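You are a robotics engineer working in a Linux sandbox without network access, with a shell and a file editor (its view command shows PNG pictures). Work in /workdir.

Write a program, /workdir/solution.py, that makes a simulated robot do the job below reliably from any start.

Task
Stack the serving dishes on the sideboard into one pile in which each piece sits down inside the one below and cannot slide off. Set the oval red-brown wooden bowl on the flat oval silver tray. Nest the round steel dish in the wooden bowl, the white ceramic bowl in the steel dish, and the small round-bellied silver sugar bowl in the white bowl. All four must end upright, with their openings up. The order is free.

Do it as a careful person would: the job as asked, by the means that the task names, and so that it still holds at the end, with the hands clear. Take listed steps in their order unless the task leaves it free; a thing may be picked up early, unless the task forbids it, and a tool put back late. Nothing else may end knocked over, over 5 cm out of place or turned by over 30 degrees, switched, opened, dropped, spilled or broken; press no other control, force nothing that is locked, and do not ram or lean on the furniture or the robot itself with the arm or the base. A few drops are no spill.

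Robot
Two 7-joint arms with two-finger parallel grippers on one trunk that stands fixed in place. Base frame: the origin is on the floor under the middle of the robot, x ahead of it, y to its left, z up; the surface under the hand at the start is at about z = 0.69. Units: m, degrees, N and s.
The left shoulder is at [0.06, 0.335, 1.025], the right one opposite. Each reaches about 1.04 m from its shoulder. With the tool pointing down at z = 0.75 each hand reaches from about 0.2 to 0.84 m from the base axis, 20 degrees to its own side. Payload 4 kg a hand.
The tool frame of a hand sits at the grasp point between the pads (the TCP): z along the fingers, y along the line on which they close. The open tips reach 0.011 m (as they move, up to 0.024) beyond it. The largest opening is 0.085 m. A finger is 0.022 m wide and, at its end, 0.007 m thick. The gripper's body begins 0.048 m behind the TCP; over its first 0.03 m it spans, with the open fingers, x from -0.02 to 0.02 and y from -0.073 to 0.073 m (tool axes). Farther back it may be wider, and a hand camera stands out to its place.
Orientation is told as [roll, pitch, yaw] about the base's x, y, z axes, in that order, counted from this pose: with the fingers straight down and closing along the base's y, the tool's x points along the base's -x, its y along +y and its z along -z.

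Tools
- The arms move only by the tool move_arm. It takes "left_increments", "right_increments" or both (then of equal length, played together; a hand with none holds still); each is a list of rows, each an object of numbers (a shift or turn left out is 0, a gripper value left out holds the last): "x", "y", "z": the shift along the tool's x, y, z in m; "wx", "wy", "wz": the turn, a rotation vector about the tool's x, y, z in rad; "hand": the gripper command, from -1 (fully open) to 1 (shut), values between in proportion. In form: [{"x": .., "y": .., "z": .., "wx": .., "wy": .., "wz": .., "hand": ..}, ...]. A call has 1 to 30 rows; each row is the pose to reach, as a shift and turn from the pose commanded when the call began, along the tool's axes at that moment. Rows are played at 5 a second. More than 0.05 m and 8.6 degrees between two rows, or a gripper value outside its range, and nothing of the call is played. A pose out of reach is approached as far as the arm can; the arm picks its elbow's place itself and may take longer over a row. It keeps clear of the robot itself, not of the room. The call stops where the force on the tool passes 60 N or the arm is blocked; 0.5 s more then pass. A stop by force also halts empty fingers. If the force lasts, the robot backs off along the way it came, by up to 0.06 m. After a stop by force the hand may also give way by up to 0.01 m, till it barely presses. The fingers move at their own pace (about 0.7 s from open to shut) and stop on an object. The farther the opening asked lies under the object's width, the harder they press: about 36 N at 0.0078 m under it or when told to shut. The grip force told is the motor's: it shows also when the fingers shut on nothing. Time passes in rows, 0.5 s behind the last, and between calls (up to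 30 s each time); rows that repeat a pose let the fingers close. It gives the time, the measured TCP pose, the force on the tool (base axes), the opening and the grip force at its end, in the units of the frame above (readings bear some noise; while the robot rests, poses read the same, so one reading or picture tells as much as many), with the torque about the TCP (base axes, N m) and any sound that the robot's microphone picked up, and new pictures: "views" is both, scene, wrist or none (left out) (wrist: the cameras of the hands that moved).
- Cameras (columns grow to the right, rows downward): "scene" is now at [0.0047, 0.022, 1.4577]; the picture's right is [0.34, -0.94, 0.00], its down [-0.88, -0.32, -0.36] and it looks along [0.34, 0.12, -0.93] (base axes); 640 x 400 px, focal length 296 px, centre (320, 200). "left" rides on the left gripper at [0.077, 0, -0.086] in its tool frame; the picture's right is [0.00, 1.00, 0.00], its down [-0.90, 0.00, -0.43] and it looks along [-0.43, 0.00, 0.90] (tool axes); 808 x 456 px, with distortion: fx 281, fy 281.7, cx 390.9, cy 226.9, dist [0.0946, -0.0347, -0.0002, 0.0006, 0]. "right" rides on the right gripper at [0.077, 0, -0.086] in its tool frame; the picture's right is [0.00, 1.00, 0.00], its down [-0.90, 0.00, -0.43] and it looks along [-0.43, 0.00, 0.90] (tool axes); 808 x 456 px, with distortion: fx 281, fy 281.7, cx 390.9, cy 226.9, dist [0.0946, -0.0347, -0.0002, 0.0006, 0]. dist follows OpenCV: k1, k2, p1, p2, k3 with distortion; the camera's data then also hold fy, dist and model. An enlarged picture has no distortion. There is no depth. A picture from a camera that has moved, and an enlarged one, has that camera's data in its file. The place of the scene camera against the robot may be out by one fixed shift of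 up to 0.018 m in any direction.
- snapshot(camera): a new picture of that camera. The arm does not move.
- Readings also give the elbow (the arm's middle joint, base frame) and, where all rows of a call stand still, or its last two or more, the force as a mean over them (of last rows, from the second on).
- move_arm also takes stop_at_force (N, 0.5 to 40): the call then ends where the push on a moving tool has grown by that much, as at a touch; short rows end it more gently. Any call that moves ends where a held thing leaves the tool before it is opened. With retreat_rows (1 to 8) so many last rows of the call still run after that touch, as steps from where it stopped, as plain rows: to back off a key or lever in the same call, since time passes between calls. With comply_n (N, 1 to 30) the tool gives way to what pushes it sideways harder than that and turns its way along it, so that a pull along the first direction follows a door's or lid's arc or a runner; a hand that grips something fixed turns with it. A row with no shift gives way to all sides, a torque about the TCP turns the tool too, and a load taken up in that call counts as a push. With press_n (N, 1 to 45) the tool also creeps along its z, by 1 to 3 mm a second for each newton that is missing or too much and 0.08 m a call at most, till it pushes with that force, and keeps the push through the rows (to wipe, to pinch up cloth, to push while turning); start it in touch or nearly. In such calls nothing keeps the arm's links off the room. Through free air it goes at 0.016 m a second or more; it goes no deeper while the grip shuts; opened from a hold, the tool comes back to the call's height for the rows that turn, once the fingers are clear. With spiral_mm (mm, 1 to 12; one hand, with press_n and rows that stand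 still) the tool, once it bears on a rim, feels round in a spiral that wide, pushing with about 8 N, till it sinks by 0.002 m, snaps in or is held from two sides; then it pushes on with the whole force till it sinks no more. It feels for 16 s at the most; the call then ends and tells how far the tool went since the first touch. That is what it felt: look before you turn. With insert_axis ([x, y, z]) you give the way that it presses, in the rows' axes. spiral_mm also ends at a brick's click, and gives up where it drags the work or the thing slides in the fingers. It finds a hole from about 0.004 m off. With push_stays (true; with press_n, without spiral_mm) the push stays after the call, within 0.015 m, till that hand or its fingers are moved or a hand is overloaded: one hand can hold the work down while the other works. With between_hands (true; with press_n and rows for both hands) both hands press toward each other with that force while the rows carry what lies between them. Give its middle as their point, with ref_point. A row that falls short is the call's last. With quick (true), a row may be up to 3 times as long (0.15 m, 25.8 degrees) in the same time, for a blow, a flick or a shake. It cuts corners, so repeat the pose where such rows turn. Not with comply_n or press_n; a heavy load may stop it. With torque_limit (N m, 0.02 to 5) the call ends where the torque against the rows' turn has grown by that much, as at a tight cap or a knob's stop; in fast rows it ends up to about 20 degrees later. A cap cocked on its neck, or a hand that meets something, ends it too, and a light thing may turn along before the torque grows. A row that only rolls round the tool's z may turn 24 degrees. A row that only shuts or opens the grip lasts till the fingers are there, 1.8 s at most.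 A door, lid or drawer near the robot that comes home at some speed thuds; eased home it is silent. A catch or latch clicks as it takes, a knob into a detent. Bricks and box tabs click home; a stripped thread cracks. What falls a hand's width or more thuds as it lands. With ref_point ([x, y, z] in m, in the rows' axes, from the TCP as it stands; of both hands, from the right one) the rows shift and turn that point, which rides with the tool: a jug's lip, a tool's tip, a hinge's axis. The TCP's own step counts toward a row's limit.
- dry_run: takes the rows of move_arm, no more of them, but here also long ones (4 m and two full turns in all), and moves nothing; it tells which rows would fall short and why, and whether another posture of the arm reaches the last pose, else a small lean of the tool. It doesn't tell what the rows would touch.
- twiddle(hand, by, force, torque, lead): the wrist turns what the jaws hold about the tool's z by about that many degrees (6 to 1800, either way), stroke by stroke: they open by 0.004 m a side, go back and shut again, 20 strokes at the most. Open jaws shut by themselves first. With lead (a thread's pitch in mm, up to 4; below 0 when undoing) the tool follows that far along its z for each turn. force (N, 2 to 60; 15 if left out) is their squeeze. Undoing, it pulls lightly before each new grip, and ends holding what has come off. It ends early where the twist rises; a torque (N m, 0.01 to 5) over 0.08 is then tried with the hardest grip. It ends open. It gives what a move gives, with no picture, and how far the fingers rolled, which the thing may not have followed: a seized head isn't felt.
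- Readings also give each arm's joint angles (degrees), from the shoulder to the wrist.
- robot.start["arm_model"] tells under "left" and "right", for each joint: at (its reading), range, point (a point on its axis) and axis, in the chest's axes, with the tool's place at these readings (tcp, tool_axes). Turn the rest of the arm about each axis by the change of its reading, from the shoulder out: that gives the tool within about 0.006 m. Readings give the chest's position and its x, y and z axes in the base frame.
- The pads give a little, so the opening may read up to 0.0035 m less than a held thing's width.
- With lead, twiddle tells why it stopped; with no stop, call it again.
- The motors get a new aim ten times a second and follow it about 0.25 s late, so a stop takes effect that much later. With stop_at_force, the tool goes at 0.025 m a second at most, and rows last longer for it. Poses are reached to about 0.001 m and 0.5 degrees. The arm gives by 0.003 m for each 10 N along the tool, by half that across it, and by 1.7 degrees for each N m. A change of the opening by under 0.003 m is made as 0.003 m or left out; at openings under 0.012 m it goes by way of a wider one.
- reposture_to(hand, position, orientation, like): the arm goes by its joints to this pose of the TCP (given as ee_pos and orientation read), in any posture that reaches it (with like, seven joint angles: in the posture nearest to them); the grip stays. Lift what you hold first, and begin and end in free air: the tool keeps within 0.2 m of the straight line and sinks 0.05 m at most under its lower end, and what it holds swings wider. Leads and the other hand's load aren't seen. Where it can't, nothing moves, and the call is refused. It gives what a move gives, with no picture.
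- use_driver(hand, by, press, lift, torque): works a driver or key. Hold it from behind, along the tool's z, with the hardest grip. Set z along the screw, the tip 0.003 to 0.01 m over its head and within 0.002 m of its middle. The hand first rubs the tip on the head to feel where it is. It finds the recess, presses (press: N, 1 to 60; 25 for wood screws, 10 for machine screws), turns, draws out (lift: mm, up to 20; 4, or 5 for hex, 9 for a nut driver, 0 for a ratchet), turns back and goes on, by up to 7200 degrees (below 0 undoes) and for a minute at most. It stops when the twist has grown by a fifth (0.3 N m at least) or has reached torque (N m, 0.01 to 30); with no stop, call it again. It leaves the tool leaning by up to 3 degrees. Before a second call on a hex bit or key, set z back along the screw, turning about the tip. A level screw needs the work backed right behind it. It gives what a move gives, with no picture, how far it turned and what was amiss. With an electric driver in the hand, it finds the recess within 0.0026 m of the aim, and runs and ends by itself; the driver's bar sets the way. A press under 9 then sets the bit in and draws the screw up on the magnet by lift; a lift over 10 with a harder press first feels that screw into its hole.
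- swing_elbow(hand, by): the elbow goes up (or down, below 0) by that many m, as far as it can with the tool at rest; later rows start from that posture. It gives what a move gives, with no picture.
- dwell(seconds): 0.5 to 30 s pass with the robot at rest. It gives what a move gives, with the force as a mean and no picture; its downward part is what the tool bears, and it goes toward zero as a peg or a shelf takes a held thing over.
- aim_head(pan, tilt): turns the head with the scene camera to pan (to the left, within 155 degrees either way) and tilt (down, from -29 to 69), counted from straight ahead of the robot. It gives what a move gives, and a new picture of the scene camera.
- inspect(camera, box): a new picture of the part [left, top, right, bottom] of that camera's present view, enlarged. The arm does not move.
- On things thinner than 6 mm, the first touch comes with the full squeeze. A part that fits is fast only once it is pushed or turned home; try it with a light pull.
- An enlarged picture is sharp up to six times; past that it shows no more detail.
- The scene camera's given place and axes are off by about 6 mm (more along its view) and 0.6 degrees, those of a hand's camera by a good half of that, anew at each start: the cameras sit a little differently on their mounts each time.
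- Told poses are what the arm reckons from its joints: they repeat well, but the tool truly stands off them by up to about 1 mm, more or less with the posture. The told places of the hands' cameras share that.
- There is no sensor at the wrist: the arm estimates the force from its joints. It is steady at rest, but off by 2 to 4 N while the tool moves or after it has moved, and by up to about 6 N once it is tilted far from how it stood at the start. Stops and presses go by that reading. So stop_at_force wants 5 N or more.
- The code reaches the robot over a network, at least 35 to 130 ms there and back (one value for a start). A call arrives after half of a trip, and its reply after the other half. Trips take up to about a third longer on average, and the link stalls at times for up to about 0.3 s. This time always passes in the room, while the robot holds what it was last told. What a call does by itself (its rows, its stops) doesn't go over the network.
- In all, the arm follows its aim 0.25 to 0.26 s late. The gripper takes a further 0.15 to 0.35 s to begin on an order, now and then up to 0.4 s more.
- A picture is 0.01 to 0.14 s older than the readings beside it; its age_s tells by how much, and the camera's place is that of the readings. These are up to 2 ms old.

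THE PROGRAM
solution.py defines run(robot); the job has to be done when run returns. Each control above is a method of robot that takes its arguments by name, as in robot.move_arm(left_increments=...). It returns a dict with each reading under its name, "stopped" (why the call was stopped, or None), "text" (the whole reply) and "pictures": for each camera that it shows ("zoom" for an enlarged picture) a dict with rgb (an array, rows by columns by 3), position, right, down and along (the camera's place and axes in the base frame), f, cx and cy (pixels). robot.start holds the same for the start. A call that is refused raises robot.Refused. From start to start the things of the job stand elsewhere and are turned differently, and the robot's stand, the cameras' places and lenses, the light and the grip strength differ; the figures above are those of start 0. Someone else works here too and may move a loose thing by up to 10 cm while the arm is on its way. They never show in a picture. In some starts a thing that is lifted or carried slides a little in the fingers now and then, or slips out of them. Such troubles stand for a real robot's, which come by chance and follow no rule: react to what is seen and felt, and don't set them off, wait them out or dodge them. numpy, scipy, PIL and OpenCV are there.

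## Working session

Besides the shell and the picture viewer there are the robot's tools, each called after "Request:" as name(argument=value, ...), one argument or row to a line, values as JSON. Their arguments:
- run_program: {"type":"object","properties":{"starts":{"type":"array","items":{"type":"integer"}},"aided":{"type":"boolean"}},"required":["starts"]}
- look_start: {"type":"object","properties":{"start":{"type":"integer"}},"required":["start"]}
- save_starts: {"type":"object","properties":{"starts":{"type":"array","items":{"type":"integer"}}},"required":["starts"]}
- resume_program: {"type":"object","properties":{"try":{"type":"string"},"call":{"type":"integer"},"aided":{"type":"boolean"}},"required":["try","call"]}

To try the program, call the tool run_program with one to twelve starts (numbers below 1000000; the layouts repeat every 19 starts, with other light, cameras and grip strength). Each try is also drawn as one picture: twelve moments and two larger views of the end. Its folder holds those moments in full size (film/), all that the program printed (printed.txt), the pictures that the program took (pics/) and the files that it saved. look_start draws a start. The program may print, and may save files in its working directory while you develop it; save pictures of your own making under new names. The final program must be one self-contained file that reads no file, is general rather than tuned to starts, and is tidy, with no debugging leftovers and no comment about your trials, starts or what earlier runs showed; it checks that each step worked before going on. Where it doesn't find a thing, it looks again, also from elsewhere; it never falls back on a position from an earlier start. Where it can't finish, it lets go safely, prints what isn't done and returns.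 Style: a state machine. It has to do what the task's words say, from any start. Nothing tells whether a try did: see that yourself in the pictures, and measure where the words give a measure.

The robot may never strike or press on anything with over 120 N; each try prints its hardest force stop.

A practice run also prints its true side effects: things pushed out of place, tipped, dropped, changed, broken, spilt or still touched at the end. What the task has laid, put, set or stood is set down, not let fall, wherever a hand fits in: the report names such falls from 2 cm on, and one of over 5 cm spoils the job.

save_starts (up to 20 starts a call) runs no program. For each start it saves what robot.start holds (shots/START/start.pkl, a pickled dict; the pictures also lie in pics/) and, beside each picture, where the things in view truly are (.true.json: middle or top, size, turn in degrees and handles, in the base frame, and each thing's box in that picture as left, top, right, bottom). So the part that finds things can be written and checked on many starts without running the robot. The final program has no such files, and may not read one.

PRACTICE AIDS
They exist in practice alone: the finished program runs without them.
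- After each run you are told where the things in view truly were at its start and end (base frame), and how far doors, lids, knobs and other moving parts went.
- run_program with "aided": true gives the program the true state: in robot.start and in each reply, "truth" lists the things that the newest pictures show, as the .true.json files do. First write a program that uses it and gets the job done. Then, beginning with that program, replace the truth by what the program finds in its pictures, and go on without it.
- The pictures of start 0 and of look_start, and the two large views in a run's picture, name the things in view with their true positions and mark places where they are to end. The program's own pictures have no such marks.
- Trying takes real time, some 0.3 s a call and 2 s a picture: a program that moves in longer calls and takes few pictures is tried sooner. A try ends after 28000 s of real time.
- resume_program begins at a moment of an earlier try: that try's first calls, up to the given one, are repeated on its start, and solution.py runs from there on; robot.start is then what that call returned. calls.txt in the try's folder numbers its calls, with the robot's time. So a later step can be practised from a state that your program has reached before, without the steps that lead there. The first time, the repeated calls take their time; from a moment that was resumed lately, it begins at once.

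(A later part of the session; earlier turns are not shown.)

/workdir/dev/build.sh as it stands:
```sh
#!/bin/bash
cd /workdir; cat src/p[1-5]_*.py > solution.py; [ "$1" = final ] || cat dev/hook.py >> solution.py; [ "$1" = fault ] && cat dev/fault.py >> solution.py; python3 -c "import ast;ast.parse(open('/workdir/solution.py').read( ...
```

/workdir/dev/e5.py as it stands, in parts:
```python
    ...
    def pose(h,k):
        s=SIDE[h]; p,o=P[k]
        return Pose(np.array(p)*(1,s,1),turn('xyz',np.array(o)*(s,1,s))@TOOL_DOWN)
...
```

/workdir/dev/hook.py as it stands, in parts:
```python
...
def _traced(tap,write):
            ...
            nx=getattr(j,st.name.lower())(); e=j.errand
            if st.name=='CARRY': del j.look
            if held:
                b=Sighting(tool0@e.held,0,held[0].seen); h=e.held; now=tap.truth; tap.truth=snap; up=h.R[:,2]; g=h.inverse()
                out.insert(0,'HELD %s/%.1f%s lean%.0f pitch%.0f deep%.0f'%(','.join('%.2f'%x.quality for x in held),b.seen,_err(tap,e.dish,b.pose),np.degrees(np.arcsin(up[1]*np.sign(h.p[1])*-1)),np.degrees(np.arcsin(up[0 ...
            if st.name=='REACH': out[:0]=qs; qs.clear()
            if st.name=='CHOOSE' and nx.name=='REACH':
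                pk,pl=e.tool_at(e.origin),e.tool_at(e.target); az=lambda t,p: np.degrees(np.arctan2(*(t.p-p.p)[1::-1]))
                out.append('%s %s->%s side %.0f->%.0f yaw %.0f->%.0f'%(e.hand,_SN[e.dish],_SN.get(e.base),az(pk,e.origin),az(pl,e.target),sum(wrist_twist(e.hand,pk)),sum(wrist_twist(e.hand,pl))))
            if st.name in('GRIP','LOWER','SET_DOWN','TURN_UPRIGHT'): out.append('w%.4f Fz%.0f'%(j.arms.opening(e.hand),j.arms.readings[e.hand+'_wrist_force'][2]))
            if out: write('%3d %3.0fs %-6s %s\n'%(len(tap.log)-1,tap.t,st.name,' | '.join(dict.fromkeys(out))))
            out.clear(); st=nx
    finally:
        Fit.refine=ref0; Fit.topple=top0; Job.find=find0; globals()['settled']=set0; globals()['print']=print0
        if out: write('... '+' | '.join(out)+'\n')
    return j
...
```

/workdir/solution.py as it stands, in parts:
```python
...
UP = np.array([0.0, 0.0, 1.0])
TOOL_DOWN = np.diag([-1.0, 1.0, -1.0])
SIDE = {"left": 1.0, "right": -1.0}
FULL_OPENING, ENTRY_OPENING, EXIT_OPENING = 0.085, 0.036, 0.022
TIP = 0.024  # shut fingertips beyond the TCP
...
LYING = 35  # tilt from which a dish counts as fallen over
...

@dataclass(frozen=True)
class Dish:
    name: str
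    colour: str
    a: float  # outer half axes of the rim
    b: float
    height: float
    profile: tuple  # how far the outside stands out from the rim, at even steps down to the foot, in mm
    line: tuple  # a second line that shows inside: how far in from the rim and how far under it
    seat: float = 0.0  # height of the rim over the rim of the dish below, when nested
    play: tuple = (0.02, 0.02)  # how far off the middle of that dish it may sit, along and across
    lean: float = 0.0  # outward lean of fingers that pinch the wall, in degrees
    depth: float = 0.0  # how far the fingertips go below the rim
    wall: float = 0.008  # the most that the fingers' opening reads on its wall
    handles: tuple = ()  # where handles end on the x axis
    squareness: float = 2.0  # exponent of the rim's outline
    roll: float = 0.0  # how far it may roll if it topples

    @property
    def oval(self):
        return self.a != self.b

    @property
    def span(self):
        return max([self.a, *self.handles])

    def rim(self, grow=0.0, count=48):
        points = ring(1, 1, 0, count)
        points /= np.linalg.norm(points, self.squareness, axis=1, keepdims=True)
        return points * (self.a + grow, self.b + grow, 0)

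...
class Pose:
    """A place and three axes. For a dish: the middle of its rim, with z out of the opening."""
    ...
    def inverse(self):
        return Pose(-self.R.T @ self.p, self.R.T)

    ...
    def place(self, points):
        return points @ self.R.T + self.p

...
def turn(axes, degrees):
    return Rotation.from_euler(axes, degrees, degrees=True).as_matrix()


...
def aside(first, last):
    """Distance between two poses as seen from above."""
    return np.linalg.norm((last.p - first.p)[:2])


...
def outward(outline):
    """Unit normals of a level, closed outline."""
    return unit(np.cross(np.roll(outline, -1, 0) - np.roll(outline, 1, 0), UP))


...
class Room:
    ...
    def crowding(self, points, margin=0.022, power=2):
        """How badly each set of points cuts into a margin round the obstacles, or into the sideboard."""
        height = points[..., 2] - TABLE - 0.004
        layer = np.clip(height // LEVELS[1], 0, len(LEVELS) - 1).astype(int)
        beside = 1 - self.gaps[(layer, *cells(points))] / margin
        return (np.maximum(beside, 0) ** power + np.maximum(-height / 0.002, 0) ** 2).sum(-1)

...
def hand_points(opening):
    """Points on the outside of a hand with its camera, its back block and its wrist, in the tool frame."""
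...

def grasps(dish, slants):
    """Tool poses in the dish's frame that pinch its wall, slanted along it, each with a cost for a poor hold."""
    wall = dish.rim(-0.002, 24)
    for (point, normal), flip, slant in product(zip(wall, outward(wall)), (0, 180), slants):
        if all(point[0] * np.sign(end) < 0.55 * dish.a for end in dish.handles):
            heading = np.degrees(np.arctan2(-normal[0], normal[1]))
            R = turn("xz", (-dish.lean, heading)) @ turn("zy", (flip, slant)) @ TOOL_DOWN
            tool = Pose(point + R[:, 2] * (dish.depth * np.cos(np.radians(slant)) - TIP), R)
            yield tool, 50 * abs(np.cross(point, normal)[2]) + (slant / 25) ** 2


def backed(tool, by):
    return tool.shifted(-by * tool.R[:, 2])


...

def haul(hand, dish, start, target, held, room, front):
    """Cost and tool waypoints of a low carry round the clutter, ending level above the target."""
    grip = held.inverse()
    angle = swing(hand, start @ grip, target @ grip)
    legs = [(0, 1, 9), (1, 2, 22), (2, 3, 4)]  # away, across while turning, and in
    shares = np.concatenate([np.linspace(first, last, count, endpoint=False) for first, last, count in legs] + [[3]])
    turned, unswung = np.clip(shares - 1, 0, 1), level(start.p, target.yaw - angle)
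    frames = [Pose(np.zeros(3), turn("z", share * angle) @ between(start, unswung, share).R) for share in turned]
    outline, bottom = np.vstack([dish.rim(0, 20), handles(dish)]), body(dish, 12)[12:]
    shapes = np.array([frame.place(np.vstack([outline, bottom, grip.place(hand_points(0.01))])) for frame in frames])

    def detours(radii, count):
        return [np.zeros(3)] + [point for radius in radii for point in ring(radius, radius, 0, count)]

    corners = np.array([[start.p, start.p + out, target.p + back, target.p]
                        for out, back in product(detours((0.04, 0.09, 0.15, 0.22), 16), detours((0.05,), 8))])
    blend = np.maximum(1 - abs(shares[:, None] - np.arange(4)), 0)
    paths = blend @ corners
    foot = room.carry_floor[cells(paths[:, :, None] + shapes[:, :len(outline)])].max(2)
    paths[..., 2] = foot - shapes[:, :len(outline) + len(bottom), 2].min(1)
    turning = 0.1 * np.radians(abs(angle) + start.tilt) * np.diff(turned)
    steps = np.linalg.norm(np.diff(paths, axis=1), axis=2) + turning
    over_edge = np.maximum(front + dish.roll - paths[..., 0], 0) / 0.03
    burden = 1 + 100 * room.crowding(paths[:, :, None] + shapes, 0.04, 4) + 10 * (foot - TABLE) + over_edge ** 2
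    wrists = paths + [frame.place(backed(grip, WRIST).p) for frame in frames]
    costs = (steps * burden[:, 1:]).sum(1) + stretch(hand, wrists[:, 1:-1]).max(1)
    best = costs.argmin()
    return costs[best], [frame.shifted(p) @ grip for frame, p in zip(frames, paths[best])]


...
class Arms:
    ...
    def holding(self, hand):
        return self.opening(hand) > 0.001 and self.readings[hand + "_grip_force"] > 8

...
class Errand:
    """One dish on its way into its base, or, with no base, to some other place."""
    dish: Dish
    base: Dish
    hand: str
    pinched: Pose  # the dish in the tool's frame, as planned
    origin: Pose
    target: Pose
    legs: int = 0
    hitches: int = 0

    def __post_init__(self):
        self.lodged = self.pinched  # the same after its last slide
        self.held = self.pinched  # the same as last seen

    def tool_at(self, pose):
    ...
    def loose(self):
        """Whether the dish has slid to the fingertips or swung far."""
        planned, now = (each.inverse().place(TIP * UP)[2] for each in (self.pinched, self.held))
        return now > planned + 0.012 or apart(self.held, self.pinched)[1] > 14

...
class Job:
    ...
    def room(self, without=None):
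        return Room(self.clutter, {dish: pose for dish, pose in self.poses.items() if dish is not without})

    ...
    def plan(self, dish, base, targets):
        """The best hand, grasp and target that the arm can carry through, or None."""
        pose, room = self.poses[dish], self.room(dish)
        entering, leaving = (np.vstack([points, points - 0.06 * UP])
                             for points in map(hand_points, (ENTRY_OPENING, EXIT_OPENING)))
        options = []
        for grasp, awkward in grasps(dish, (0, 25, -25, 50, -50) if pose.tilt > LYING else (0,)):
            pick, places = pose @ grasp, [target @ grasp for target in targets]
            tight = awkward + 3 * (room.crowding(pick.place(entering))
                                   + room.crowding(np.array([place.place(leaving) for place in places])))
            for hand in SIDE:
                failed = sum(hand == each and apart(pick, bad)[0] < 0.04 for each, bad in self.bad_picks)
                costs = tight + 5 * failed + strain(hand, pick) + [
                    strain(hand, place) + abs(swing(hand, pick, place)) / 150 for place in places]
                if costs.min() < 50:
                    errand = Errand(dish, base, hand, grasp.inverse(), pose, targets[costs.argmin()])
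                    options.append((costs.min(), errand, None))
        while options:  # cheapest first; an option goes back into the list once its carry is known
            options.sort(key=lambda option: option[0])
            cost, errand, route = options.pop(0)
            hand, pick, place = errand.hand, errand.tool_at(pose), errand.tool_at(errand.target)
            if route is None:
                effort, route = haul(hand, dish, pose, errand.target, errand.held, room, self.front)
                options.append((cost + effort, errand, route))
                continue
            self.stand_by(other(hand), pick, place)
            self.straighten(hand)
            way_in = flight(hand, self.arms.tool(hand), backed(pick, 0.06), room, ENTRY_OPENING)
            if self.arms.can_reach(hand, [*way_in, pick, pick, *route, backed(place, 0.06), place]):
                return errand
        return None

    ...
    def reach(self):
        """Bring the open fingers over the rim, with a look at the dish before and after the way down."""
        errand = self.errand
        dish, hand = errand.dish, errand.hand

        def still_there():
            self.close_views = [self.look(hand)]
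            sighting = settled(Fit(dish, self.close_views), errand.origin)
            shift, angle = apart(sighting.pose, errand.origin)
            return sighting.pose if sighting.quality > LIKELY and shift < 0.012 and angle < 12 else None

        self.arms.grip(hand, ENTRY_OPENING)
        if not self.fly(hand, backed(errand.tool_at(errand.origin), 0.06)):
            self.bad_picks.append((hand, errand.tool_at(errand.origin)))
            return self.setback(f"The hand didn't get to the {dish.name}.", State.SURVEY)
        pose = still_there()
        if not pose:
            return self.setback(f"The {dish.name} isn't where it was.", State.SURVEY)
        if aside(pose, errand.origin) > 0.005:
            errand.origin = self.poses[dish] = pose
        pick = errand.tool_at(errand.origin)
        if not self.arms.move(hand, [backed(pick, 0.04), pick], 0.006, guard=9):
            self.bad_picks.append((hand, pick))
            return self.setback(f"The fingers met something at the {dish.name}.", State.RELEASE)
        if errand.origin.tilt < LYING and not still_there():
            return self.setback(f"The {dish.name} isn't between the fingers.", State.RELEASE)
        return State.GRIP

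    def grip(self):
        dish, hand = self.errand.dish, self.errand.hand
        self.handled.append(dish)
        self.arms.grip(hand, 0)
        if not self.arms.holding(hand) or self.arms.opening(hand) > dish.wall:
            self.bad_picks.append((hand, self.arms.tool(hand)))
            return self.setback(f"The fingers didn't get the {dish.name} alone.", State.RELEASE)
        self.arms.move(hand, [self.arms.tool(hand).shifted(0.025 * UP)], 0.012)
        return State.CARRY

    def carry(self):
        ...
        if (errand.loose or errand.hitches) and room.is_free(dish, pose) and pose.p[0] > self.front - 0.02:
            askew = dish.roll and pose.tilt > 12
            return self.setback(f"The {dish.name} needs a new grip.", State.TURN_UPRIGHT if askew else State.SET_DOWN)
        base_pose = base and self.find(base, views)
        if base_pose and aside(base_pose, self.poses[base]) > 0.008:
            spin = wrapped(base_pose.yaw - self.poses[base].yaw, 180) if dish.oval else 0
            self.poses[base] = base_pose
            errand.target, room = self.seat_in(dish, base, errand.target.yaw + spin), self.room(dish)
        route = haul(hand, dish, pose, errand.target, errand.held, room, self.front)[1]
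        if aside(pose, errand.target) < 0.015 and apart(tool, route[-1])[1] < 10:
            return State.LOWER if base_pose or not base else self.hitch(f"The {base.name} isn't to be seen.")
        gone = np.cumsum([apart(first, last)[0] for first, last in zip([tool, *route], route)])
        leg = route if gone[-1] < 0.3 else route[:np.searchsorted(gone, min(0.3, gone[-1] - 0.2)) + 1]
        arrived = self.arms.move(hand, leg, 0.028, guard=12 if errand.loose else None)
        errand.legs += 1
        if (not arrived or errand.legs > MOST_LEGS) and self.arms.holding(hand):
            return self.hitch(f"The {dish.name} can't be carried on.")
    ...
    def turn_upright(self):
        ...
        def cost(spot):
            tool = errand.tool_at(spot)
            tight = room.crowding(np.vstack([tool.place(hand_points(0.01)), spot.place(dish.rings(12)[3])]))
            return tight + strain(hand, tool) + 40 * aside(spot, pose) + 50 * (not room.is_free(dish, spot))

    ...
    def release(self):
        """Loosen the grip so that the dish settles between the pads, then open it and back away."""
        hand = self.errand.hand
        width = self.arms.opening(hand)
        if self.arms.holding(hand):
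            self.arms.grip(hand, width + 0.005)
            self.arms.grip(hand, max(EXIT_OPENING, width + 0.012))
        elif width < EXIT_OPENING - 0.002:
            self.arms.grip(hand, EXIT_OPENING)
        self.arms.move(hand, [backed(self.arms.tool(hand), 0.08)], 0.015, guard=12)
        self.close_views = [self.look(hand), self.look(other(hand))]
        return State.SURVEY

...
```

```bash
cd /workdir && cat src/p[1-5]_*.py | cmp - final_039.py && python3 - <<'E'
import re
def sub(path, pairs):
    s=open(path).read()
    for a,b in pairs:
        assert s.count(a)==1,(path,a,s.count(a))
        s=s.replace(a,b)
    open(path,'w').write(s)
import glob
files=sorted(glob.glob('src/p[1-5]_*.py')); print(files)
def find(a):
    hit=[f for f in files if a in open(f).read()]
    assert len(hit)==1,(a,hit); return hit[0]
def rep(a,b): sub(find(a),[(a,b)])

rep('''def grasps(dish, slants):
    """Tool poses in the dish's frame that pinch its wall, slanted along it, each with a cost for a poor hold."""
    wall = dish.rim(-0.002, 24)
    for (point, normal), flip, slant in product(zip(wall, outward(wall)), (0, 180), slants):
        if all(point[0] * np.sign(end) < 0.55 * dish.a for end in dish.handles):
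            heading = np.degrees(np.arctan2(-normal[0], normal[1]))
            R = turn("xz", (-dish.lean, heading)) @ turn("zy", (flip, slant)) @ TOOL_DOWN
            tool = Pose(point + R[:, 2] * (dish.depth * np.cos(np.radians(slant)) - TIP), R)
            yield tool, 50 * abs(np.cross(point, normal)[2]) + (slant / 25) ** 2
''','''@dataclass(frozen=True)
class Grasp:
    """A way to take a dish: by its wall, or from outside across its whole rim."""
    tool: Pose  # in the dish's frame
    cost: float
    across: float = 0.0  # the width of the rim between the fingers

    def opening(self, gap):
        return min(self.across + gap, FULL_OPENING)


def grasps(dish, lying):
    """The ways to take a dish. One that is small enough hangs best from the middle; one that lies needs a slant."""
    fits_in_hand = 2 * dish.a < FULL_OPENING and not lying
    if fits_in_hand:
        for yaw, flip in product(range(-45, 46, 15), (0, 180)):  # the fingers stay clear of a handle
            yield Grasp(Pose(np.zeros(3), turn("z", yaw + flip) @ TOOL_DOWN), 0, 2 * dish.a)
    wall, slants = dish.rim(-0.002, 24), (0, 25, -25, 50, -50) if lying else (0,)
    for (point, normal), flip, slant in product(zip(wall, outward(wall)), (0, 180), slants):
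        if all(point[0] * np.sign(end) < 0.55 * dish.a for end in dish.handles):
            heading = np.degrees(np.arctan2(-normal[0], normal[1]))
            R = turn("xz", (-dish.lean, heading)) @ turn("zy", (flip, slant)) @ TOOL_DOWN
            tool = Pose(point + R[:, 2] * (dish.depth * np.cos(np.radians(slant)) - TIP), R)
            yield Grasp(tool, 50 * abs(np.cross(point, normal)[2]) + (slant / 25) ** 2 + 5 * fits_in_hand)
''')
rep('FULL_OPENING, ENTRY_OPENING, EXIT_OPENING = 0.085, 0.036, 0.022','FULL_OPENING, ENTRY_GAP, HOLDING_GAP, EXIT_GAP = 0.085, 0.036, 0.01, 0.022')
rep('''def haul(hand, dish, start, target, held, room, front):
    """Cost and tool waypoints of a low carry round the clutter, ending level above the target."""
    grip = held.inverse()
''','''def haul(errand, start, room, front):
    """Cost and tool waypoints of a low carry round the clutter, ending level above the target."""
    hand, dish, target, grip = errand.hand, errand.dish, errand.target, errand.held.inverse()
''')
rep('''    shapes = np.array([frame.place(np.vstack([outline, bottom, grip.place(hand_points(0.01))])) for frame in frames])
''','''    shapes = np.array([frame.place(np.vstack([outline, bottom, grip.place(errand.hand_points)])) for frame in frames])
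''')
rep('''    pinched: Pose  # the dish in the tool's frame, as planned
    origin: Pose''','''    grasp: Grasp
    origin: Pose''')
rep('''        self.lodged = self.pinched  # the same after its last slide
        self.held = self.pinched  # the same as last seen
''','''        self.pinched = self.grasp.tool.inverse()  # the dish in the tool's frame, as planned
        self.lodged = self.pinched  # the same after its last slide
        self.held = self.pinched  # the same as last seen
        self.hand_points = hand_points(self.grasp.opening(HOLDING_GAP))
''')
rep('''        return now > planned + 0.012 or apart''','''        return now > planned + (0.006 if self.grasp.across else 0.012) or apart''')
rep('''        entering, leaving = (np.vstack([points, points - 0.06 * UP])
                             for points in map(hand_points, (ENTRY_OPENING, EXIT_OPENING)))
        options = []
        for grasp, awkward in grasps(dish, (0, 25, -25, 50, -50) if pose.tilt > LYING else (0,)):
            pick, places = pose @ grasp, [target @ grasp for target in targets]
            tight = awkward + 3 * (room.crowding(pick.place(entering))
                                   + room.crowding(np.array([place.place(leaving) for place in places])))
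''','''        options = []
        for grasp in grasps(dish, pose.tilt > LYING):
            entering, leaving = (np.vstack([points, points - 0.06 * UP]) for gap in (ENTRY_GAP, EXIT_GAP)
                                 for points in [hand_points(grasp.opening(gap))])
            pick, places = pose @ grasp.tool, [target @ grasp.tool for target in targets]
            tight = grasp.cost + 3 * (room.crowding(pick.place(entering))
                                      + room.crowding(np.array([place.place(leaving) for place in places])))
''')
rep('Errand(dish, base, hand, grasp.inverse(), pose,','Errand(dish, base, hand, grasp, pose,')
rep('haul(hand, dish, pose, errand.target, errand.held, room, self.front)\n','haul(errand, pose, room, self.front)\n')
rep('haul(hand, dish, pose, errand.target, errand.held, room, self.front)[1]','haul(errand, pose, room, self.front)[1]')
rep('backed(pick, 0.06), room, ENTRY_OPENING)','backed(pick, 0.06), room, errand.grasp.opening(ENTRY_GAP))')
rep('self.arms.grip(hand, ENTRY_OPENING)','self.arms.grip(hand, errand.grasp.opening(ENTRY_GAP))')
rep('if aside(pose, errand.origin) > 0.005:','if aside(pose, errand.origin) > (0.002 if errand.grasp.across else 0.005):')
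rep('''        dish, hand = self.errand.dish, self.errand.hand
        self.handled.append(dish)
        self.arms.grip(hand, 0)
        if not self.arms.holding(hand) or self.arms.opening(hand) > dish.wall:''','''        dish, hand, across = self.errand.dish, self.errand.hand, self.errand.grasp.across
        self.handled.append(dish)
        self.arms.grip(hand, across - 0.012)
        if not self.arms.holding(hand) or self.arms.opening(hand) > across + dish.wall:''')
rep('tool.place(hand_points(0.01)), spot','tool.place(errand.hand_points), spot')
rep('''        hand = self.errand.hand
        width = self.arms.opening(hand)
        if self.arms.holding(hand):
            self.arms.grip(hand, width + 0.005)
            self.arms.grip(hand, max(EXIT_OPENING, width + 0.012))
        elif width < EXIT_OPENING - 0.002:
            self.arms.grip(hand, EXIT_OPENING)
''','''        hand, wide = self.errand.hand, self.errand.grasp.opening(EXIT_GAP)
        width = self.arms.opening(hand)
        if self.arms.holding(hand):
            self.arms.grip(hand, width + 0.005)
            self.arms.grip(hand, max(wide, width + 0.012))
        elif width < wide - 0.002:
            self.arms.grip(hand, wide)
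''')
E
grep -n "ENTRY_OPENING\|EXIT_OPENING" src/*.py dev/hook.py; sed -i "s/out.append('%s %s->%s side/out.append(('ACROSS ' if e.grasp.across else '')+'%s %s->%s side/" dev/hook.py; dev/build.sh; python3 -c "
import solution as s
print(len(list(s.grasps(s.SUGAR,False))),len(list(s.grasps(s.SUGAR,True))),len(list(s.grasps(s.WOOD,False))))"; cat dev/brief.py | head -30
```

```text
['src/p1_base.py', 'src/p2_see.py', 'src/p3_map.py', 'src/p4_arms.py', 'src/p5_job.py']
1443 solution.py
48 170 20
"""brief.py RUNGLOB: the noteworthy lines of traces"""
import sys,glob,re
for f in sorted(glob.glob(f'/workdir/runs/{sys.argv[1]}*/trace.txt')):
    L=open(f).read().splitlines(); print('==',f[14:-10],L[-1][:8])
    held=[]
    for l in L:
        m=re.search(r'HELD ([\d.,-]+)/([\d.]+) (?:e(\S+))?(.*?) lean(\S+) pitch(\S+) deep(\S+)',l)
        if m: held.append('%.2f %s%s p%s d%s'%(max(map(float,m[1].split(','))),'e'+m[3] if m[3] else '',''.join(re.findall(r' t\d+/\d+',m[4])),m[6],m[7]))
        if ' LOWER' in l[:16] and held: print('      ',held[0],' ..',held[-1],'min q',min(h[:4] for h in held),l[16:][-14:], '!!' if '!!' in l else ''); held=[]
        elif 'CHOOSE' in l[:16] or any(k in l for k in ('>>>','**MOVED','!!','SHORT','NONE','SOUND','GET_READY')) or l is [x for x in L if 'SURVEY' in x[:16] or 'SWEEP' in x[:16]][-1]: print(l[:int(sys.argv[2]) if len(sys.argv)>2 else 230])
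```

Request:
run_program(
  starts=[131,96,116,129,50,19],
  aided=true,
)

```text
start 131: the program ran to its end; ended at 413 s after 179 calls; force stops 0; side effects: none; picture: runs/042_start131/film.png
truly, at the start (base frame, m): wooden bowl middle [0.425, -0.311, 0.719], turned -89.0 degrees; silver tray middle [0.431, 0.126, 0.695], turned -92.0 degrees; steel parts dish middle [0.429, -0.581, 0.711], turned -3.0 degrees; wooden bowl top [0.425, -0.311, 0.698], turned -89.0 degrees; water bowl middle [0.619, -0.591, 0.719], turned -82.0 degrees; parts dish top [0.429, -0.581, 0.704], turned -3.0 degrees; silver sugar bowl middle [0.382, 0.353, 0.729], turned 40.0 degrees; water bowl top [0.619, -0.591, 0.695], turned -82.0 degrees; top left small parts cabinet drawer middle [0.609, -0.725, 0.938], slid to 0.0 (shut 0.0, open 0.125); second left small parts cabinet drawer middle [0.609, -0.725, 0.865], slid to 0.0 (shut 0.0, open 0.125); top second small parts cabinet drawer middle [0.609, -0.822, 0.938], slid to 0.0 (shut 0.0, open 0.125); third left small parts cabinet drawer middle [0.609, -0.725, 0.792], slid to 0.0 (shut 0.0, open 0.125); second second small parts cabinet drawer middle [0.609, -0.822, 0.865], slid to 0.0 (shut 0.0, open 0.125); moth sticker middle [0.365, -0.055, 0.691], its own corners [[0.36, -0.009, 0.69], [0.32, -0.067, 0.69], [0.369, -0.101, 0.69], [0.409, -0.044, 0.69]], 100% lying open; sealed napkin carton middle [0.587, 0.035, 0.764], turned -87.0 degrees; third second small parts cabinet drawer middle [0.609, -0.822, 0.792], slid to 0.0 (shut 0.0, open 0.125)
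truly, at the end (base frame, m): wooden bowl middle [0.432, 0.126, 0.722], turned -92.0 degrees; silver tray middle [0.431, 0.126, 0.695], turned -92.0 degrees; steel parts dish middle [0.432, 0.123, 0.737], turned 31.0 degrees; water bowl middle [0.432, 0.127, 0.762], turned -37.0 degrees; parts dish top [0.432, 0.123, 0.73], turned 31.0 degrees; silver sugar bowl middle [0.438, 0.125, 0.777], turned 1.0 degrees; water bowl top [0.432, 0.126, 0.738], turned -37.0 degrees; loudspeaker middle [0.599, 0.314, 0.825], turned -93.0 degrees; speaker volume knob middle [0.505, 0.349, 0.736], turned to 0.0 degrees (shut 0.0, open 270.0)
truly, parts that move: top left small parts cabinet drawer slides from 0 (shut) to 125 (open) mm: 0 at the start, 0 to 0 on the way, 0 at the end; second left small parts cabinet drawer slides from 0 (shut) to 125 (open) mm: 0 at the start, 0 to 0 on the way, 0 at the end; top second small parts cabinet drawer slides from 0 (shut) to 125 (open) mm: 0 at the start, 0 to 0 on the way, 0 at the end; third left small parts cabinet drawer slides from 0 (shut) to 125 (open) mm: 0 at the start, 0 to 0 on the way, 0 at the end; second second small parts cabinet drawer slides from 0 (shut) to 125 (open) mm: 0 at the start, 0 to 0 on the way, 0 at the end; third second small parts cabinet drawer slides from 0 (shut) to 125 (open) mm: 0 at the start, 0 to 0 on the way, 0 at the end; top third small parts cabinet drawer slides from 0 (shut) to 125 (open) mm: 0 at the start, 0 to 0 on the way, 0 at the end; speaker volume knob turns from 0 (shut) to 270 (open) degrees: 0 at the start, 0 to 0 on the way, 0 at the end
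The sugar bowl slipped out.
The pile is complete.

start 96: the program ran to its end; ended at 347 s after 157 calls; force stops 0; side effects: none; picture: runs/042_start96/film.png
truly, at the start (base frame, m): wooden bowl middle [0.394, -0.149, 0.719], turned -98.0 degrees; silver tray middle [0.381, 0.176, 0.695], turned -92.0 degrees; steel parts dish middle [0.384, -0.452, 0.711], turned 4.0 degrees; wooden bowl top [0.394, -0.149, 0.698], turned -98.0 degrees; water bowl middle [0.591, -0.52, 0.719], turned -52.0 degrees; parts dish top [0.384, -0.452, 0.704], turned 4.0 degrees; silver sugar bowl middle [0.313, 0.469, 0.729], turned 76.0 degrees; water bowl top [0.591, -0.52, 0.695], turned -52.0 degrees; top left small parts cabinet drawer middle [0.559, -0.675, 0.938], slid to 0.0 (shut 0.0, open 0.125); sealed napkin carton middle [0.538, 0.085, 0.764], turned -87.0 degrees; moth sticker middle [0.315, -0.005, 0.691], its own corners [[0.31, 0.041, 0.69], [0.27, -0.017, 0.69], [0.319, -0.051, 0.69], [0.359, 0.006, 0.69]], 100% lying open; second left small parts cabinet drawer middle [0.559, -0.675, 0.865], slid to 0.0 (shut 0.0, open 0.125); napkin stand middle [0.538, 0.09, 0.767], turned -87.0 degrees; top second small parts cabinet drawer middle [0.559, -0.772, 0.938], slid to 0.0 (shut 0.0, open 0.125); candle lantern middle [0.6, -0.147, 0.792], turned -86.0 degrees; pillar candle middle [0.6, -0.147, 0.751], turned -90.0 degrees
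truly, at the end (base frame, m): wooden bowl middle [0.381, 0.176, 0.722], turned -92.0 degrees; silver tray middle [0.381, 0.176, 0.695], turned -92.0 degrees; steel parts dish middle [0.381, 0.175, 0.738], turned -1.0 degrees; water bowl middle [0.381, 0.175, 0.761], turned 25.0 degrees; parts dish top [0.381, 0.175, 0.731], turned -1.0 degrees; silver sugar bowl middle [0.38, 0.179, 0.775], turned 74.0 degrees; water bowl top [0.381, 0.175, 0.736], turned 25.0 degrees; loudspeaker middle [0.549, 0.364, 0.825], turned -93.0 degrees; speaker volume knob middle [0.455, 0.399, 0.736], turned to 0.0 degrees (shut 0.0, open 270.0); pepper shaker middle [0.552, -0.331, 0.734], turned -90.0 degrees; salt shaker middle [0.564, -0.281, 0.734], turned -90.0 degrees
truly, parts that move: top left small parts cabinet drawer slides from 0 (shut) to 125 (open) mm: 0 at the start, 0 to 0 on the way, 0 at the end; second left small parts cabinet drawer slides from 0 (shut) to 125 (open) mm: 0 at the start, 0 to 0 on the way, 0 at the end; top second small parts cabinet drawer slides from 0 (shut) to 125 (open) mm: 0 at the start, 0 to 0 on the way, 0 at the end; third left small parts cabinet drawer slides from 0 (shut) to 125 (open) mm: 0 at the start, 0 to 0 on the way, 0 at the end; second second small parts cabinet drawer slides from 0 (shut) to 125 (open) mm: 0 at the start, 0 to 0 on the way, 0 at the end; speaker volume knob turns from 0 (shut) to 270 (open) degrees: 0 at the start, 0 to 0 on the way, 0 at the end; third second small parts cabinet drawer slides from 0 (shut) to 125 (open) mm: 0 at the start, 0 to 0 on the way, 0 at the end; top third small parts cabinet drawer slides from 0 (shut) to 125 (open) mm: 0 at the start, 0 to 0 on the way, 0 at the end
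The pile is complete.

start 116: the program ran to its end; ended at 422 s after 187 calls; force stops 0; side effects: none; picture: runs/042_start116/film.png
truly, at the start (base frame, m): wooden bowl middle [0.334, -0.183, 0.719], turned -88.0 degrees; silver tray middle [0.364, 0.237, 0.695], turned -85.0 degrees; steel parts dish middle [0.358, -0.51, 0.711], turned -58.0 degrees; wooden bowl top [0.334, -0.183, 0.698], turned -88.0 degrees; water bowl middle [0.606, -0.483, 0.719], turned -140.0 degrees; parts dish top [0.358, -0.51, 0.704], turned -58.0 degrees; silver sugar bowl middle [0.365, 0.482, 0.729], turned 11.0 degrees; water bowl top [0.606, -0.483, 0.695], turned -140.0 degrees; top left small parts cabinet drawer middle [0.559, -0.675, 0.938], slid to 0.0 (shut 0.0, open 0.125); second left small parts cabinet drawer middle [0.559, -0.675, 0.865], slid to 0.0 (shut 0.0, open 0.125); top second small parts cabinet drawer middle [0.559, -0.772, 0.938], slid to 0.0 (shut 0.0, open 0.125); third left small parts cabinet drawer middle [0.559, -0.675, 0.792], slid to 0.0 (shut 0.0, open 0.125); second second small parts cabinet drawer middle [0.559, -0.772, 0.865], slid to 0.0 (shut 0.0, open 0.125); third second small parts cabinet drawer middle [0.559, -0.772, 0.792], slid to 0.0 (shut 0.0, open 0.125); bottom left small parts cabinet drawer middle [0.559, -0.675, 0.719], slid to 0.0 (shut 0.0, open 0.125); sealed napkin carton middle [0.538, 0.085, 0.764], turned -87.0 degrees
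truly, at the end (base frame, m): wooden bowl middle [0.362, 0.238, 0.722], turned -85.0 degrees; silver tray middle [0.364, 0.237, 0.695], turned -85.0 degrees; steel parts dish middle [0.362, 0.239, 0.738], turned -46.0 degrees; wooden bowl top [0.362, 0.238, 0.701], turned -85.0 degrees; water bowl middle [0.361, 0.241, 0.765], turned -87.0 degrees; parts dish top [0.362, 0.239, 0.731], turned -46.0 degrees; silver sugar bowl middle [0.363, 0.248, 0.779], turned 5.0 degrees; water bowl top [0.362, 0.241, 0.74], turned -87.0 degrees; loudspeaker middle [0.549, 0.364, 0.825], turned -93.0 degrees; speaker volume knob middle [0.455, 0.399, 0.736], turned to 0.0 degrees (shut 0.0, open 270.0); pepper shaker middle [0.552, -0.331, 0.734], turned -90.0 degrees; salt shaker middle [0.564, -0.281, 0.734], turned -90.0 degrees
truly, parts that move: top left small parts cabinet drawer slides from 0 (shut) to 125 (open) mm: 0 at the start, 0 to 0 on the way, 0 at the end; second left small parts cabinet drawer slides from 0 (shut) to 125 (open) mm: 0 at the start, 0 to 0 on the way, 0 at the end; top second small parts cabinet drawer slides from 0 (shut) to 125 (open) mm: 0 at the start, 0 to 0 on the way, 0 at the end; third left small parts cabinet drawer slides from 0 (shut) to 125 (open) mm: 0 at the start, 0 to 0 on the way, 0 at the end; second second small parts cabinet drawer slides from 0 (shut) to 125 (open) mm: 0 at the start, 0 to 0 on the way, 0 at the end; third second small parts cabinet drawer slides from 0 (shut) to 125 (open) mm: 0 at the start, 0 to 0 on the way, 0 at the end; bottom left small parts cabinet drawer slides from 0 (shut) to 125 (open) mm: 0 at the start, 0 to 0 on the way, 0 at the end; speaker volume knob turns from 0 (shut) to 270 (open) degrees: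 0 at the start, 0 to 0 on the way, 0 at the end
The steel dish needs a new grip.
The pile is complete.

start 129: the program ran to its end; ended at 378 s after 170 calls; force stops 0; side effects: none; picture: runs/042_start129/film.png
truly, at the start (base frame, m): wooden bowl middle [0.394, -0.199, 0.719], turned -98.0 degrees; silver tray middle [0.381, 0.126, 0.695], turned -92.0 degrees; steel parts dish middle [0.355, -0.511, 0.711], turned -125.0 degrees; wooden bowl top [0.394, -0.199, 0.698], turned -98.0 degrees; water bowl middle [0.588, -0.566, 0.719], turned 145.0 degrees; parts dish top [0.355, -0.511, 0.704], turned -125.0 degrees; silver sugar bowl middle [0.349, 0.427, 0.729], turned 59.0 degrees; water bowl top [0.588, -0.566, 0.695], turned 145.0 degrees; top left small parts cabinet drawer middle [0.559, -0.725, 0.938], slid to 0.0 (shut 0.0, open 0.125); second left small parts cabinet drawer middle [0.559, -0.725, 0.865], slid to 0.0 (shut 0.0, open 0.125); sealed napkin carton middle [0.537, 0.035, 0.764], turned -87.0 degrees; top second small parts cabinet drawer middle [0.559, -0.822, 0.938], slid to 0.0 (shut 0.0, open 0.125); moth sticker middle [0.315, -0.055, 0.691], its own corners [[0.31, -0.009, 0.69], [0.27, -0.067, 0.69], [0.319, -0.101, 0.69], [0.359, -0.044, 0.69]], 100% lying open; napkin stand middle [0.538, 0.04, 0.767], turned -87.0 degrees; third left small parts cabinet drawer middle [0.559, -0.725, 0.792], slid to 0.0 (shut 0.0, open 0.125); second second small parts cabinet drawer middle [0.559, -0.822, 0.865], slid to 0.0 (shut 0.0, open 0.125)
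truly, at the end (base frame, m): wooden bowl middle [0.382, 0.127, 0.722], turned -92.0 degrees; silver tray middle [0.381, 0.126, 0.695], turned -92.0 degrees; steel parts dish middle [0.382, 0.125, 0.738], turned -130.0 degrees; wooden bowl top [0.382, 0.127, 0.701], turned -92.0 degrees; water bowl middle [0.382, 0.123, 0.765], turned -142.0 degrees; silver sugar bowl middle [0.386, 0.132, 0.779], turned 70.0 degrees; water bowl top [0.381, 0.123, 0.74], turned -142.0 degrees; loudspeaker middle [0.549, 0.314, 0.825], turned -93.0 degrees; speaker volume knob middle [0.455, 0.349, 0.736], turned to 0.0 degrees (shut 0.0, open 270.0); pepper shaker middle [0.552, -0.381, 0.734], turned -90.0 degrees; salt shaker middle [0.564, -0.331, 0.734], turned -90.0 degrees
truly, parts that move: top left small parts cabinet drawer slides from 0 (shut) to 125 (open) mm: 0 at the start, 0 to 0 on the way, 0 at the end; second left small parts cabinet drawer slides from 0 (shut) to 125 (open) mm: 0 at the start, 0 to 0 on the way, 0 at the end; top second small parts cabinet drawer slides from 0 (shut) to 125 (open) mm: 0 at the start, 0 to 0 on the way, 0 at the end; third left small parts cabinet drawer slides from 0 (shut) to 125 (open) mm: 0 at the start, 0 to 0 on the way, 0 at the end; second second small parts cabinet drawer slides from 0 (shut) to 125 (open) mm: 0 at the start, 0 to 0 on the way, 0 at the end; speaker volume knob turns from 0 (shut) to 270 (open) degrees: 0 at the start, 0 to 0 on the way, 0 at the end; top third small parts cabinet drawer slides from 0 (shut) to 125 (open) mm: 0 at the start, 0 to 0 on the way, 0 at the end; top sideboard drawer slides from 0 (shut) to 300 (open) mm: 0 at the start, 0 to 0 on the way, 0 at the end
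The white bowl isn't where it was.
The pile is complete.

start 50: the program ran to its end; ended at 388 s after 172 calls; force stops 0; side effects: none; picture: runs/042_start50/film.png
truly, at the start (base frame, m): wooden bowl middle [0.355, -0.168, 0.719], turned 68.0 degrees; silver tray middle [0.322, 0.167, 0.696], turned 85.0 degrees; steel parts dish middle [0.361, -0.528, 0.711], turned -3.0 degrees; wooden bowl top [0.355, -0.168, 0.698], turned 68.0 degrees; water bowl middle [0.607, -0.462, 0.719], turned -79.0 degrees; parts dish top [0.361, -0.528, 0.704], turned -3.0 degrees; silver sugar bowl middle [0.339, 0.494, 0.729], turned -67.0 degrees; water bowl top [0.607, -0.462, 0.695], turned -79.0 degrees; top left small parts cabinet drawer middle [0.559, -0.625, 0.938], slid to 0.0 (shut 0.0, open 0.125); second left small parts cabinet drawer middle [0.559, -0.625, 0.865], slid to 0.0 (shut 0.0, open 0.125); top second small parts cabinet drawer middle [0.559, -0.722, 0.938], slid to 0.0 (shut 0.0, open 0.125); third left small parts cabinet drawer middle [0.559, -0.625, 0.792], slid to 0.0 (shut 0.0, open 0.125); second second small parts cabinet drawer middle [0.559, -0.722, 0.865], slid to 0.0 (shut 0.0, open 0.125); third second small parts cabinet drawer middle [0.559, -0.722, 0.792], slid to 0.0 (shut 0.0, open 0.125); bottom left small parts cabinet drawer middle [0.559, -0.625, 0.719], slid to 0.0 (shut 0.0, open 0.125); top third small parts cabinet drawer middle [0.559, -0.819, 0.938], slid to 0.0 (shut 0.0, open 0.125)
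truly, at the end (base frame, m): wooden bowl middle [0.319, 0.158, 0.722], turned 75.0 degrees; silver tray middle [0.315, 0.166, 0.695], turned 82.0 degrees; steel parts dish middle [0.319, 0.158, 0.738], turned 12.0 degrees; wooden bowl top [0.319, 0.158, 0.701], turned 75.0 degrees; water bowl middle [0.319, 0.158, 0.761], turned 64.0 degrees; parts dish top [0.319, 0.158, 0.731], turned 12.0 degrees; silver sugar bowl middle [0.319, 0.153, 0.775], turned -57.0 degrees; water bowl top [0.319, 0.158, 0.736], turned 64.0 degrees; loudspeaker middle [0.549, 0.414, 0.825], turned -93.0 degrees; speaker volume knob middle [0.455, 0.449, 0.736], turned to 0.0 degrees (shut 0.0, open 270.0); sealed napkin carton middle [0.538, 0.135, 0.764], turned -87.0 degrees; pepper shaker middle [0.552, -0.281, 0.734], turned -90.0 degrees; top left small parts cabinet drawer middle [0.559, -0.625, 0.938], slid to 0.0 (shut 0.0, open 0.125); salt shaker middle [0.564, -0.231, 0.734], turned -90.0 degrees
truly, parts that move: top left small parts cabinet drawer slides from 0 (shut) to 125 (open) mm: 0 at the start, 0 to 0 on the way, 0 at the end; second left small parts cabinet drawer slides from 0 (shut) to 125 (open) mm: 0 at the start, 0 to 0 on the way, 0 at the end; top second small parts cabinet drawer slides from 0 (shut) to 125 (open) mm: 0 at the start, 0 to 0 on the way, 0 at the end; third left small parts cabinet drawer slides from 0 (shut) to 125 (open) mm: 0 at the start, 0 to 0 on the way, 0 at the end; second second small parts cabinet drawer slides from 0 (shut) to 125 (open) mm: 0 at the start, 0 to 0 on the way, 0 at the end; third second small parts cabinet drawer slides from 0 (shut) to 125 (open) mm: 0 at the start, 0 to 0 on the way, 0 at the end; bottom left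 small parts cabinet drawer slides from 0 (shut) to 125 (open) mm: 0 at the start, 0 to 0 on the way, 0 at the end; top third small parts cabinet drawer slides from 0 (shut) to 125 (open) mm: 0 at the start, 0 to 0 on the way, 0 at the end
The steel dish isn't where it was.
The pile is complete.

start 19: the program ran to its end; ended at 345 s after 156 calls; force stops 0; side effects: none; picture: runs/042_start19/film.png
truly, at the start (base frame, m): wooden bowl middle [0.444, 0.001, 0.719], turned -98.0 degrees; silver tray middle [0.431, 0.326, 0.695], turned -92.0 degrees; steel parts dish middle [0.375, -0.277, 0.711], turned -81.0 degrees; wooden bowl top [0.444, 0.001, 0.698], turned -98.0 degrees; water bowl middle [0.622, -0.306, 0.719], turned 88.0 degrees; parts dish top [0.375, -0.277, 0.704], turned -81.0 degrees; silver sugar bowl middle [0.415, 0.549, 0.729], turned -150.0 degrees; water bowl top [0.622, -0.306, 0.695], turned 88.0 degrees; sealed napkin carton middle [0.588, 0.235, 0.764], turned -87.0 degrees; napkin stand middle [0.588, 0.24, 0.767], turned -87.0 degrees; pepper shaker middle [0.602, -0.181, 0.734], turned -90.0 degrees; top left small parts cabinet drawer middle [0.609, -0.525, 0.938], slid to 0.0 (shut 0.0, open 0.125); salt shaker middle [0.614, -0.131, 0.734], turned -90.0 degrees; second left small parts cabinet drawer middle [0.609, -0.525, 0.865], slid to 0.0 (shut 0.0, open 0.125); candle lantern middle [0.65, 0.003, 0.792], turned -86.0 degrees; pillar candle middle [0.65, 0.003, 0.751], turned -90.0 degrees
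truly, at the end (base frame, m): wooden bowl middle [0.433, 0.323, 0.722], turned -100.0 degrees; silver tray middle [0.431, 0.326, 0.695], turned -92.0 degrees; steel parts dish middle [0.434, 0.325, 0.738], turned -85.0 degrees; wooden bowl top [0.433, 0.323, 0.701], turned -100.0 degrees; water bowl middle [0.433, 0.325, 0.761], turned 120.0 degrees; parts dish top [0.434, 0.325, 0.731], turned -85.0 degrees; silver sugar bowl middle [0.429, 0.323, 0.775], turned -173.0 degrees; water bowl top [0.434, 0.325, 0.736], turned 120.0 degrees; top left small parts cabinet drawer middle [0.609, -0.525, 0.938], slid to 0.0 (shut 0.0, open 0.125); moth sticker middle [0.365, 0.145, 0.691], its own corners [[0.36, 0.191, 0.69], [0.32, 0.133, 0.69], [0.369, 0.099, 0.69], [0.409, 0.156, 0.69]], 100% lying open; sealed napkin carton middle [0.588, 0.235, 0.764], turned -87.0 degrees; second left small parts cabinet drawer middle [0.609, -0.525, 0.865], slid to 0.0 (shut 0.0, open 0.125); loudspeaker middle [0.599, 0.514, 0.825], turned -93.0 degrees
truly, parts that move: top left small parts cabinet drawer slides from 0 (shut) to 125 (open) mm: 0 at the start, 0 to 0 on the way, 0 at the end; second left small parts cabinet drawer slides from 0 (shut) to 125 (open) mm: 0 at the start, 0 to 0 on the way, 0 at the end; top second small parts cabinet drawer slides from 0 (shut) to 125 (open) mm: 0 at the start, 0 to 0 on the way, 0 at the end; third left small parts cabinet drawer slides from 0 (shut) to 125 (open) mm: 0 at the start, 0 to 0 on the way, 0 at the end; speaker volume knob turns from 0 (shut) to 270 (open) degrees: 0 at the start, 0 to 0 on the way, 0 at the end; second second small parts cabinet drawer slides from 0 (shut) to 125 (open) mm: 0 at the start, 0 to 0 on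 the way, 0 at the end; top third small parts cabinet drawer slides from 0 (shut) to 125 (open) mm: 0 at the start, 0 to 0 on the way, 0 at the end; second third small parts cabinet drawer slides from 0 (shut) to 125 (open) mm: 0 at the start, 0 to 0 on the way, 0 at the end
The pile is complete.
```

```bash
cd /workdir; for s in 131 96 116 129 50 19; do echo "== $s"; awk '/sugar->/{f=1} f' runs/042_start$s/trace.txt | cut -c1-250; done
```

```text
== 131
130 310s CHOOSE ACROSS left sugar->white side 0->0 yaw 39->43
135 320s REACH  2.04/1.0 e2,1,-1 y-1 | 1.78/1.0 e2,1,-1 y-1
137 324s GRIP   w0.0729 Fz-3
140 328s CARRY  HELD 1.16,1.15,1.13,1.11/1.3 e2,1,0 t1/0 y0 lean0 pitch-1 deep23 | white 1.42/1.2 e-1,4,-3 t0/1 | !!@140  row 7 (left hand): the held thing left the tool; the commanded p
140 328s CARRY  >>> The sugar bowl slipped out.
150 347s SURVEY sugar 0.96/3.0 1.59/3.4 1.59/3.4 0.43/3.2 0.57/3.3 e2,2,-1 y-2 | white 1.47/3.4 e2,0,-3 t0/1 | steel  e2,3,1 t0/4 | wood c0.81 c0.73 e0,-2,0 y0 | tray c1.39 c1.38 e0,0,1
153 356s CHOOSE ACROSS left sugar->white side 0->0 yaw 51->43
159 373s REACH  2.01/1.0 e1,2,-1 y-2 | 1.88/1.0 e2,2,-1 y-2
161 376s GRIP   w0.0744 Fz-4
164 382s CARRY  HELD 1.19,1.19,1.10,1.06/1.3 e2,1,0 y-2 lean-0 pitch-0 deep23 | white 1.55/1.0 e0,4,-3 t0/1
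166 382s CARRY  HELD 1.26,1.26,1.14,1.13/1.3 e0,1,1 t1/0 y-3 lean-2 pitch-0 deep23 | white 1.44/1.4 e0,0,-3 t0/1
167 389s LOWER  !!@167  row 25 (left hand): the force on the tool changed by as much as  | w0.0744 Fz-0
179 412s SURVEY sugar 1.70/4.0 e0,3,-2 t0/2 y6 | white c1.14 c1.11 e2,-1,-2 t0/2 | steel  e2,3,1 t0/5 | wood c0.74 c0.74 e0,-2,0 y0 | tray c1.44 c1.42 e0,0,1
179 412s CHOOSE >>> The pile is complete.
== 96
130 297s CHOOSE ACROSS left sugar->white side 0->0 yaw 60->58
135 306s REACH  1.94/1.0 e2,3,-1 y-1 | 1.74/1.0 e2,2,-1 y-1
137 310s GRIP   w0.0745 Fz-4
140 314s CARRY  HELD 1.09,1.10,1.10,1.02/1.3 e2,4,-1 t1/0 y-1 lean-1 pitch0 deep22 | white 1.64/1.0 e-1,-1,-1 t0/2
143 318s CARRY  HELD 1.15,1.15,1.15,1.03/1.3 e2,2,0 t1/1 y-2 lean0 pitch-0 deep23 | white 1.48/1.4 e-1,0,-1 t0/2
145 318s CARRY  HELD 1.25,1.20,1.22,1.12/1.3 e2,2,0 t0/1 y-1 lean-1 pitch-1 deep23 | white 1.52/1.4 e2,2,-1 t0/2
146 325s LOWER  w0.0745 Fz4
157 347s SURVEY sugar 1.60/4.0 e2,1,0 y-1 | white c1.32 c1.30 e-1,-1,-1 | steel  e-1,-1,0 | wood c0.75 c0.63 e-1,-2,-3 y0 | tray c1.20 c1.15 e1,0,1
157 347s CHOOSE >>> The pile is complete.
== 116
162 373s CHOOSE ACROSS left sugar->white side 0->0 yaw 42->35
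167 383s REACH  2.00/1.0 e2,-1,-1 y1 | 1.72/1.0 e2,0,-1 y1
169 387s GRIP   w0.0736 Fz-2
172 392s CARRY  HELD 1.21,1.23,1.12,1.09/1.3 e1,0,0 t1/0 y0 lean-0 pitch-1 deep23 | white 1.39/1.0 e-3,6,-5 t0/2
174 392s CARRY  HELD 1.17,1.22,1.14,1.11/1.3 e1,-1,1 t0/1 y-0 lean-0 pitch-1 deep23 | white 1.27/1.4 e-2,0,-5 t0/2
175 399s LOWER  !!@175  row 22 (left hand): the force on the tool changed by as much as  | w0.0736 Fz0
187 422s SURVEY sugar 1.31/3.6 e-1,1,-4 t0/1 y-3 | white c1.09 c1.06 e-3,5,-5 t0/1 | steel  e-4,7,0 t0/2 | wood c0.69 c0.68 e0,0,0 y-0 | tray c0.85 c0.94 e0,-2,1
187 422s CHOOSE >>> The pile is complete.
== 129
142 327s CHOOSE ACROSS left sugar->white side 0->0 yaw 30->42
147 338s REACH  1.97/1.0 e-1,2,-1 y1 | 1.73/0.9 e0,3,-1 y1
149 341s GRIP   w0.0732 Fz-3
152 345s CARRY  HELD 1.13,1.13,1.02,1.06/1.3 e0,1,0 t1/0 y2 lean-0 pitch-0 deep23 | white 1.54/1.0 e1,5,-5 t0/1
155 349s CARRY  HELD 1.13,1.15,1.18,1.03/1.3 e-1,1,1 t1/0 y2 lean-1 pitch-1 deep23 | white 1.44/1.4 e1,4,-5 t0/1
157 349s CARRY  HELD 1.17,1.20,1.09,1.07/1.3 e-1,0,1 t0/1 y2 lean-1 pitch-0 deep24 | white 1.45/1.4 e0,0,-5 t0/1
158 356s LOWER  !!@158  row 22 (left hand): the force on the tool changed by as much as  | w0.0732 Fz1
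170 378s SURVEY sugar 1.58/4.0 e1,4,-4 t0/1 y-0 | white c1.27 c1.25 e0,4,-5 t0/1 | steel  e0,2,0 t0/4 | wood c0.72 c0.76 e0,-1,0 y-1 | tray c1.29 c1.28 e0,1,1
170 378s CHOOSE >>> The pile is complete.
== 50
145 340s CHOOSE ACROSS left sugar->white side 0->0 yaw 114->123
150 349s REACH  2.03/1.0 e-1,0,-1 y1 | 1.62/1.0 e0,0,-1 y1
152 352s GRIP   w0.0728 Fz-2
155 357s CARRY  HELD 1.12,1.05,1.07,1.02/1.3 e0,-1,1 t2/0 y0 lean-2 pitch-1 deep23 | white 1.56/1.0 e-2,4,-1 t0/1
158 362s CARRY  HELD 1.13,1.17,1.09,1.05/1.3 e1,0,0 t0/2 y0 lean-1 pitch-1 deep20 | white 1.51/1.5 e-1,0,-1 t0/1
160 362s CARRY  HELD 1.24,1.26,1.22,1.17/1.2 e2,0,2 t1/1 y-0 lean0 pitch-1 deep20 | white 1.48/1.4 e0,-1,-1 t0/1
161 368s LOWER  !!@161  row 24 (left hand): the force on the tool changed by as much as  | w0.0728 Fz2
172 388s SURVEY sugar 1.59/4.0 e-2,1,0 y0 | white c1.25 c1.25 e-1,0,-1 | steel  e-1,0,0 | wood c0.73 c0.75 e0,1,0 y3 | tray c1.01 c0.76 e0,2,1
172 388s CHOOSE >>> The pile is complete.
== 19
129 294s CHOOSE ACROSS left sugar->white side 0->0 yaw 45->22
134 304s REACH  1.90/1.0 e-1,2,-1 y0 | 1.60/1.0 e-1,3,-1 y0
136 308s GRIP   w0.0744 Fz-3
139 311s CARRY  HELD 1.23,1.25,1.15,1.03/1.2 e-1,2,0 t1/0 y-0 lean0 pitch-0 deep23 | white 1.46/1.0 e3,3,-1 t0/1
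142 316s CARRY  HELD 1.36,1.37,1.11,1.09/1.2 e-1,1,1 y-0 lean-0 pitch-1 deep23 | white 1.41/1.4 e0,1,-1 t0/1
144 316s CARRY  HELD 1.24,1.25,1.02,1.01/1.2 e0,2,0 t1/0 y-0 lean-1 pitch-0 deep23 | white 1.47/1.5 e-1,2,-1 t0/1
145 323s LOWER  !!@145  row 25 (left hand): the force on the tool changed by as much as  | w0.0744 Fz-1
156 345s SURVEY sugar 1.64/3.0 e-1,0,0 t0/1 y3 | white c1.07 c0.98 e3,-1,-1 t0/1 | steel  e2,-1,0 t0/1 | wood c0.82 c0.82 e0,2,0 y2 | tray c0.98 c1.04 e0,1,1
156 345s CHOOSE >>> The pile is complete.
```

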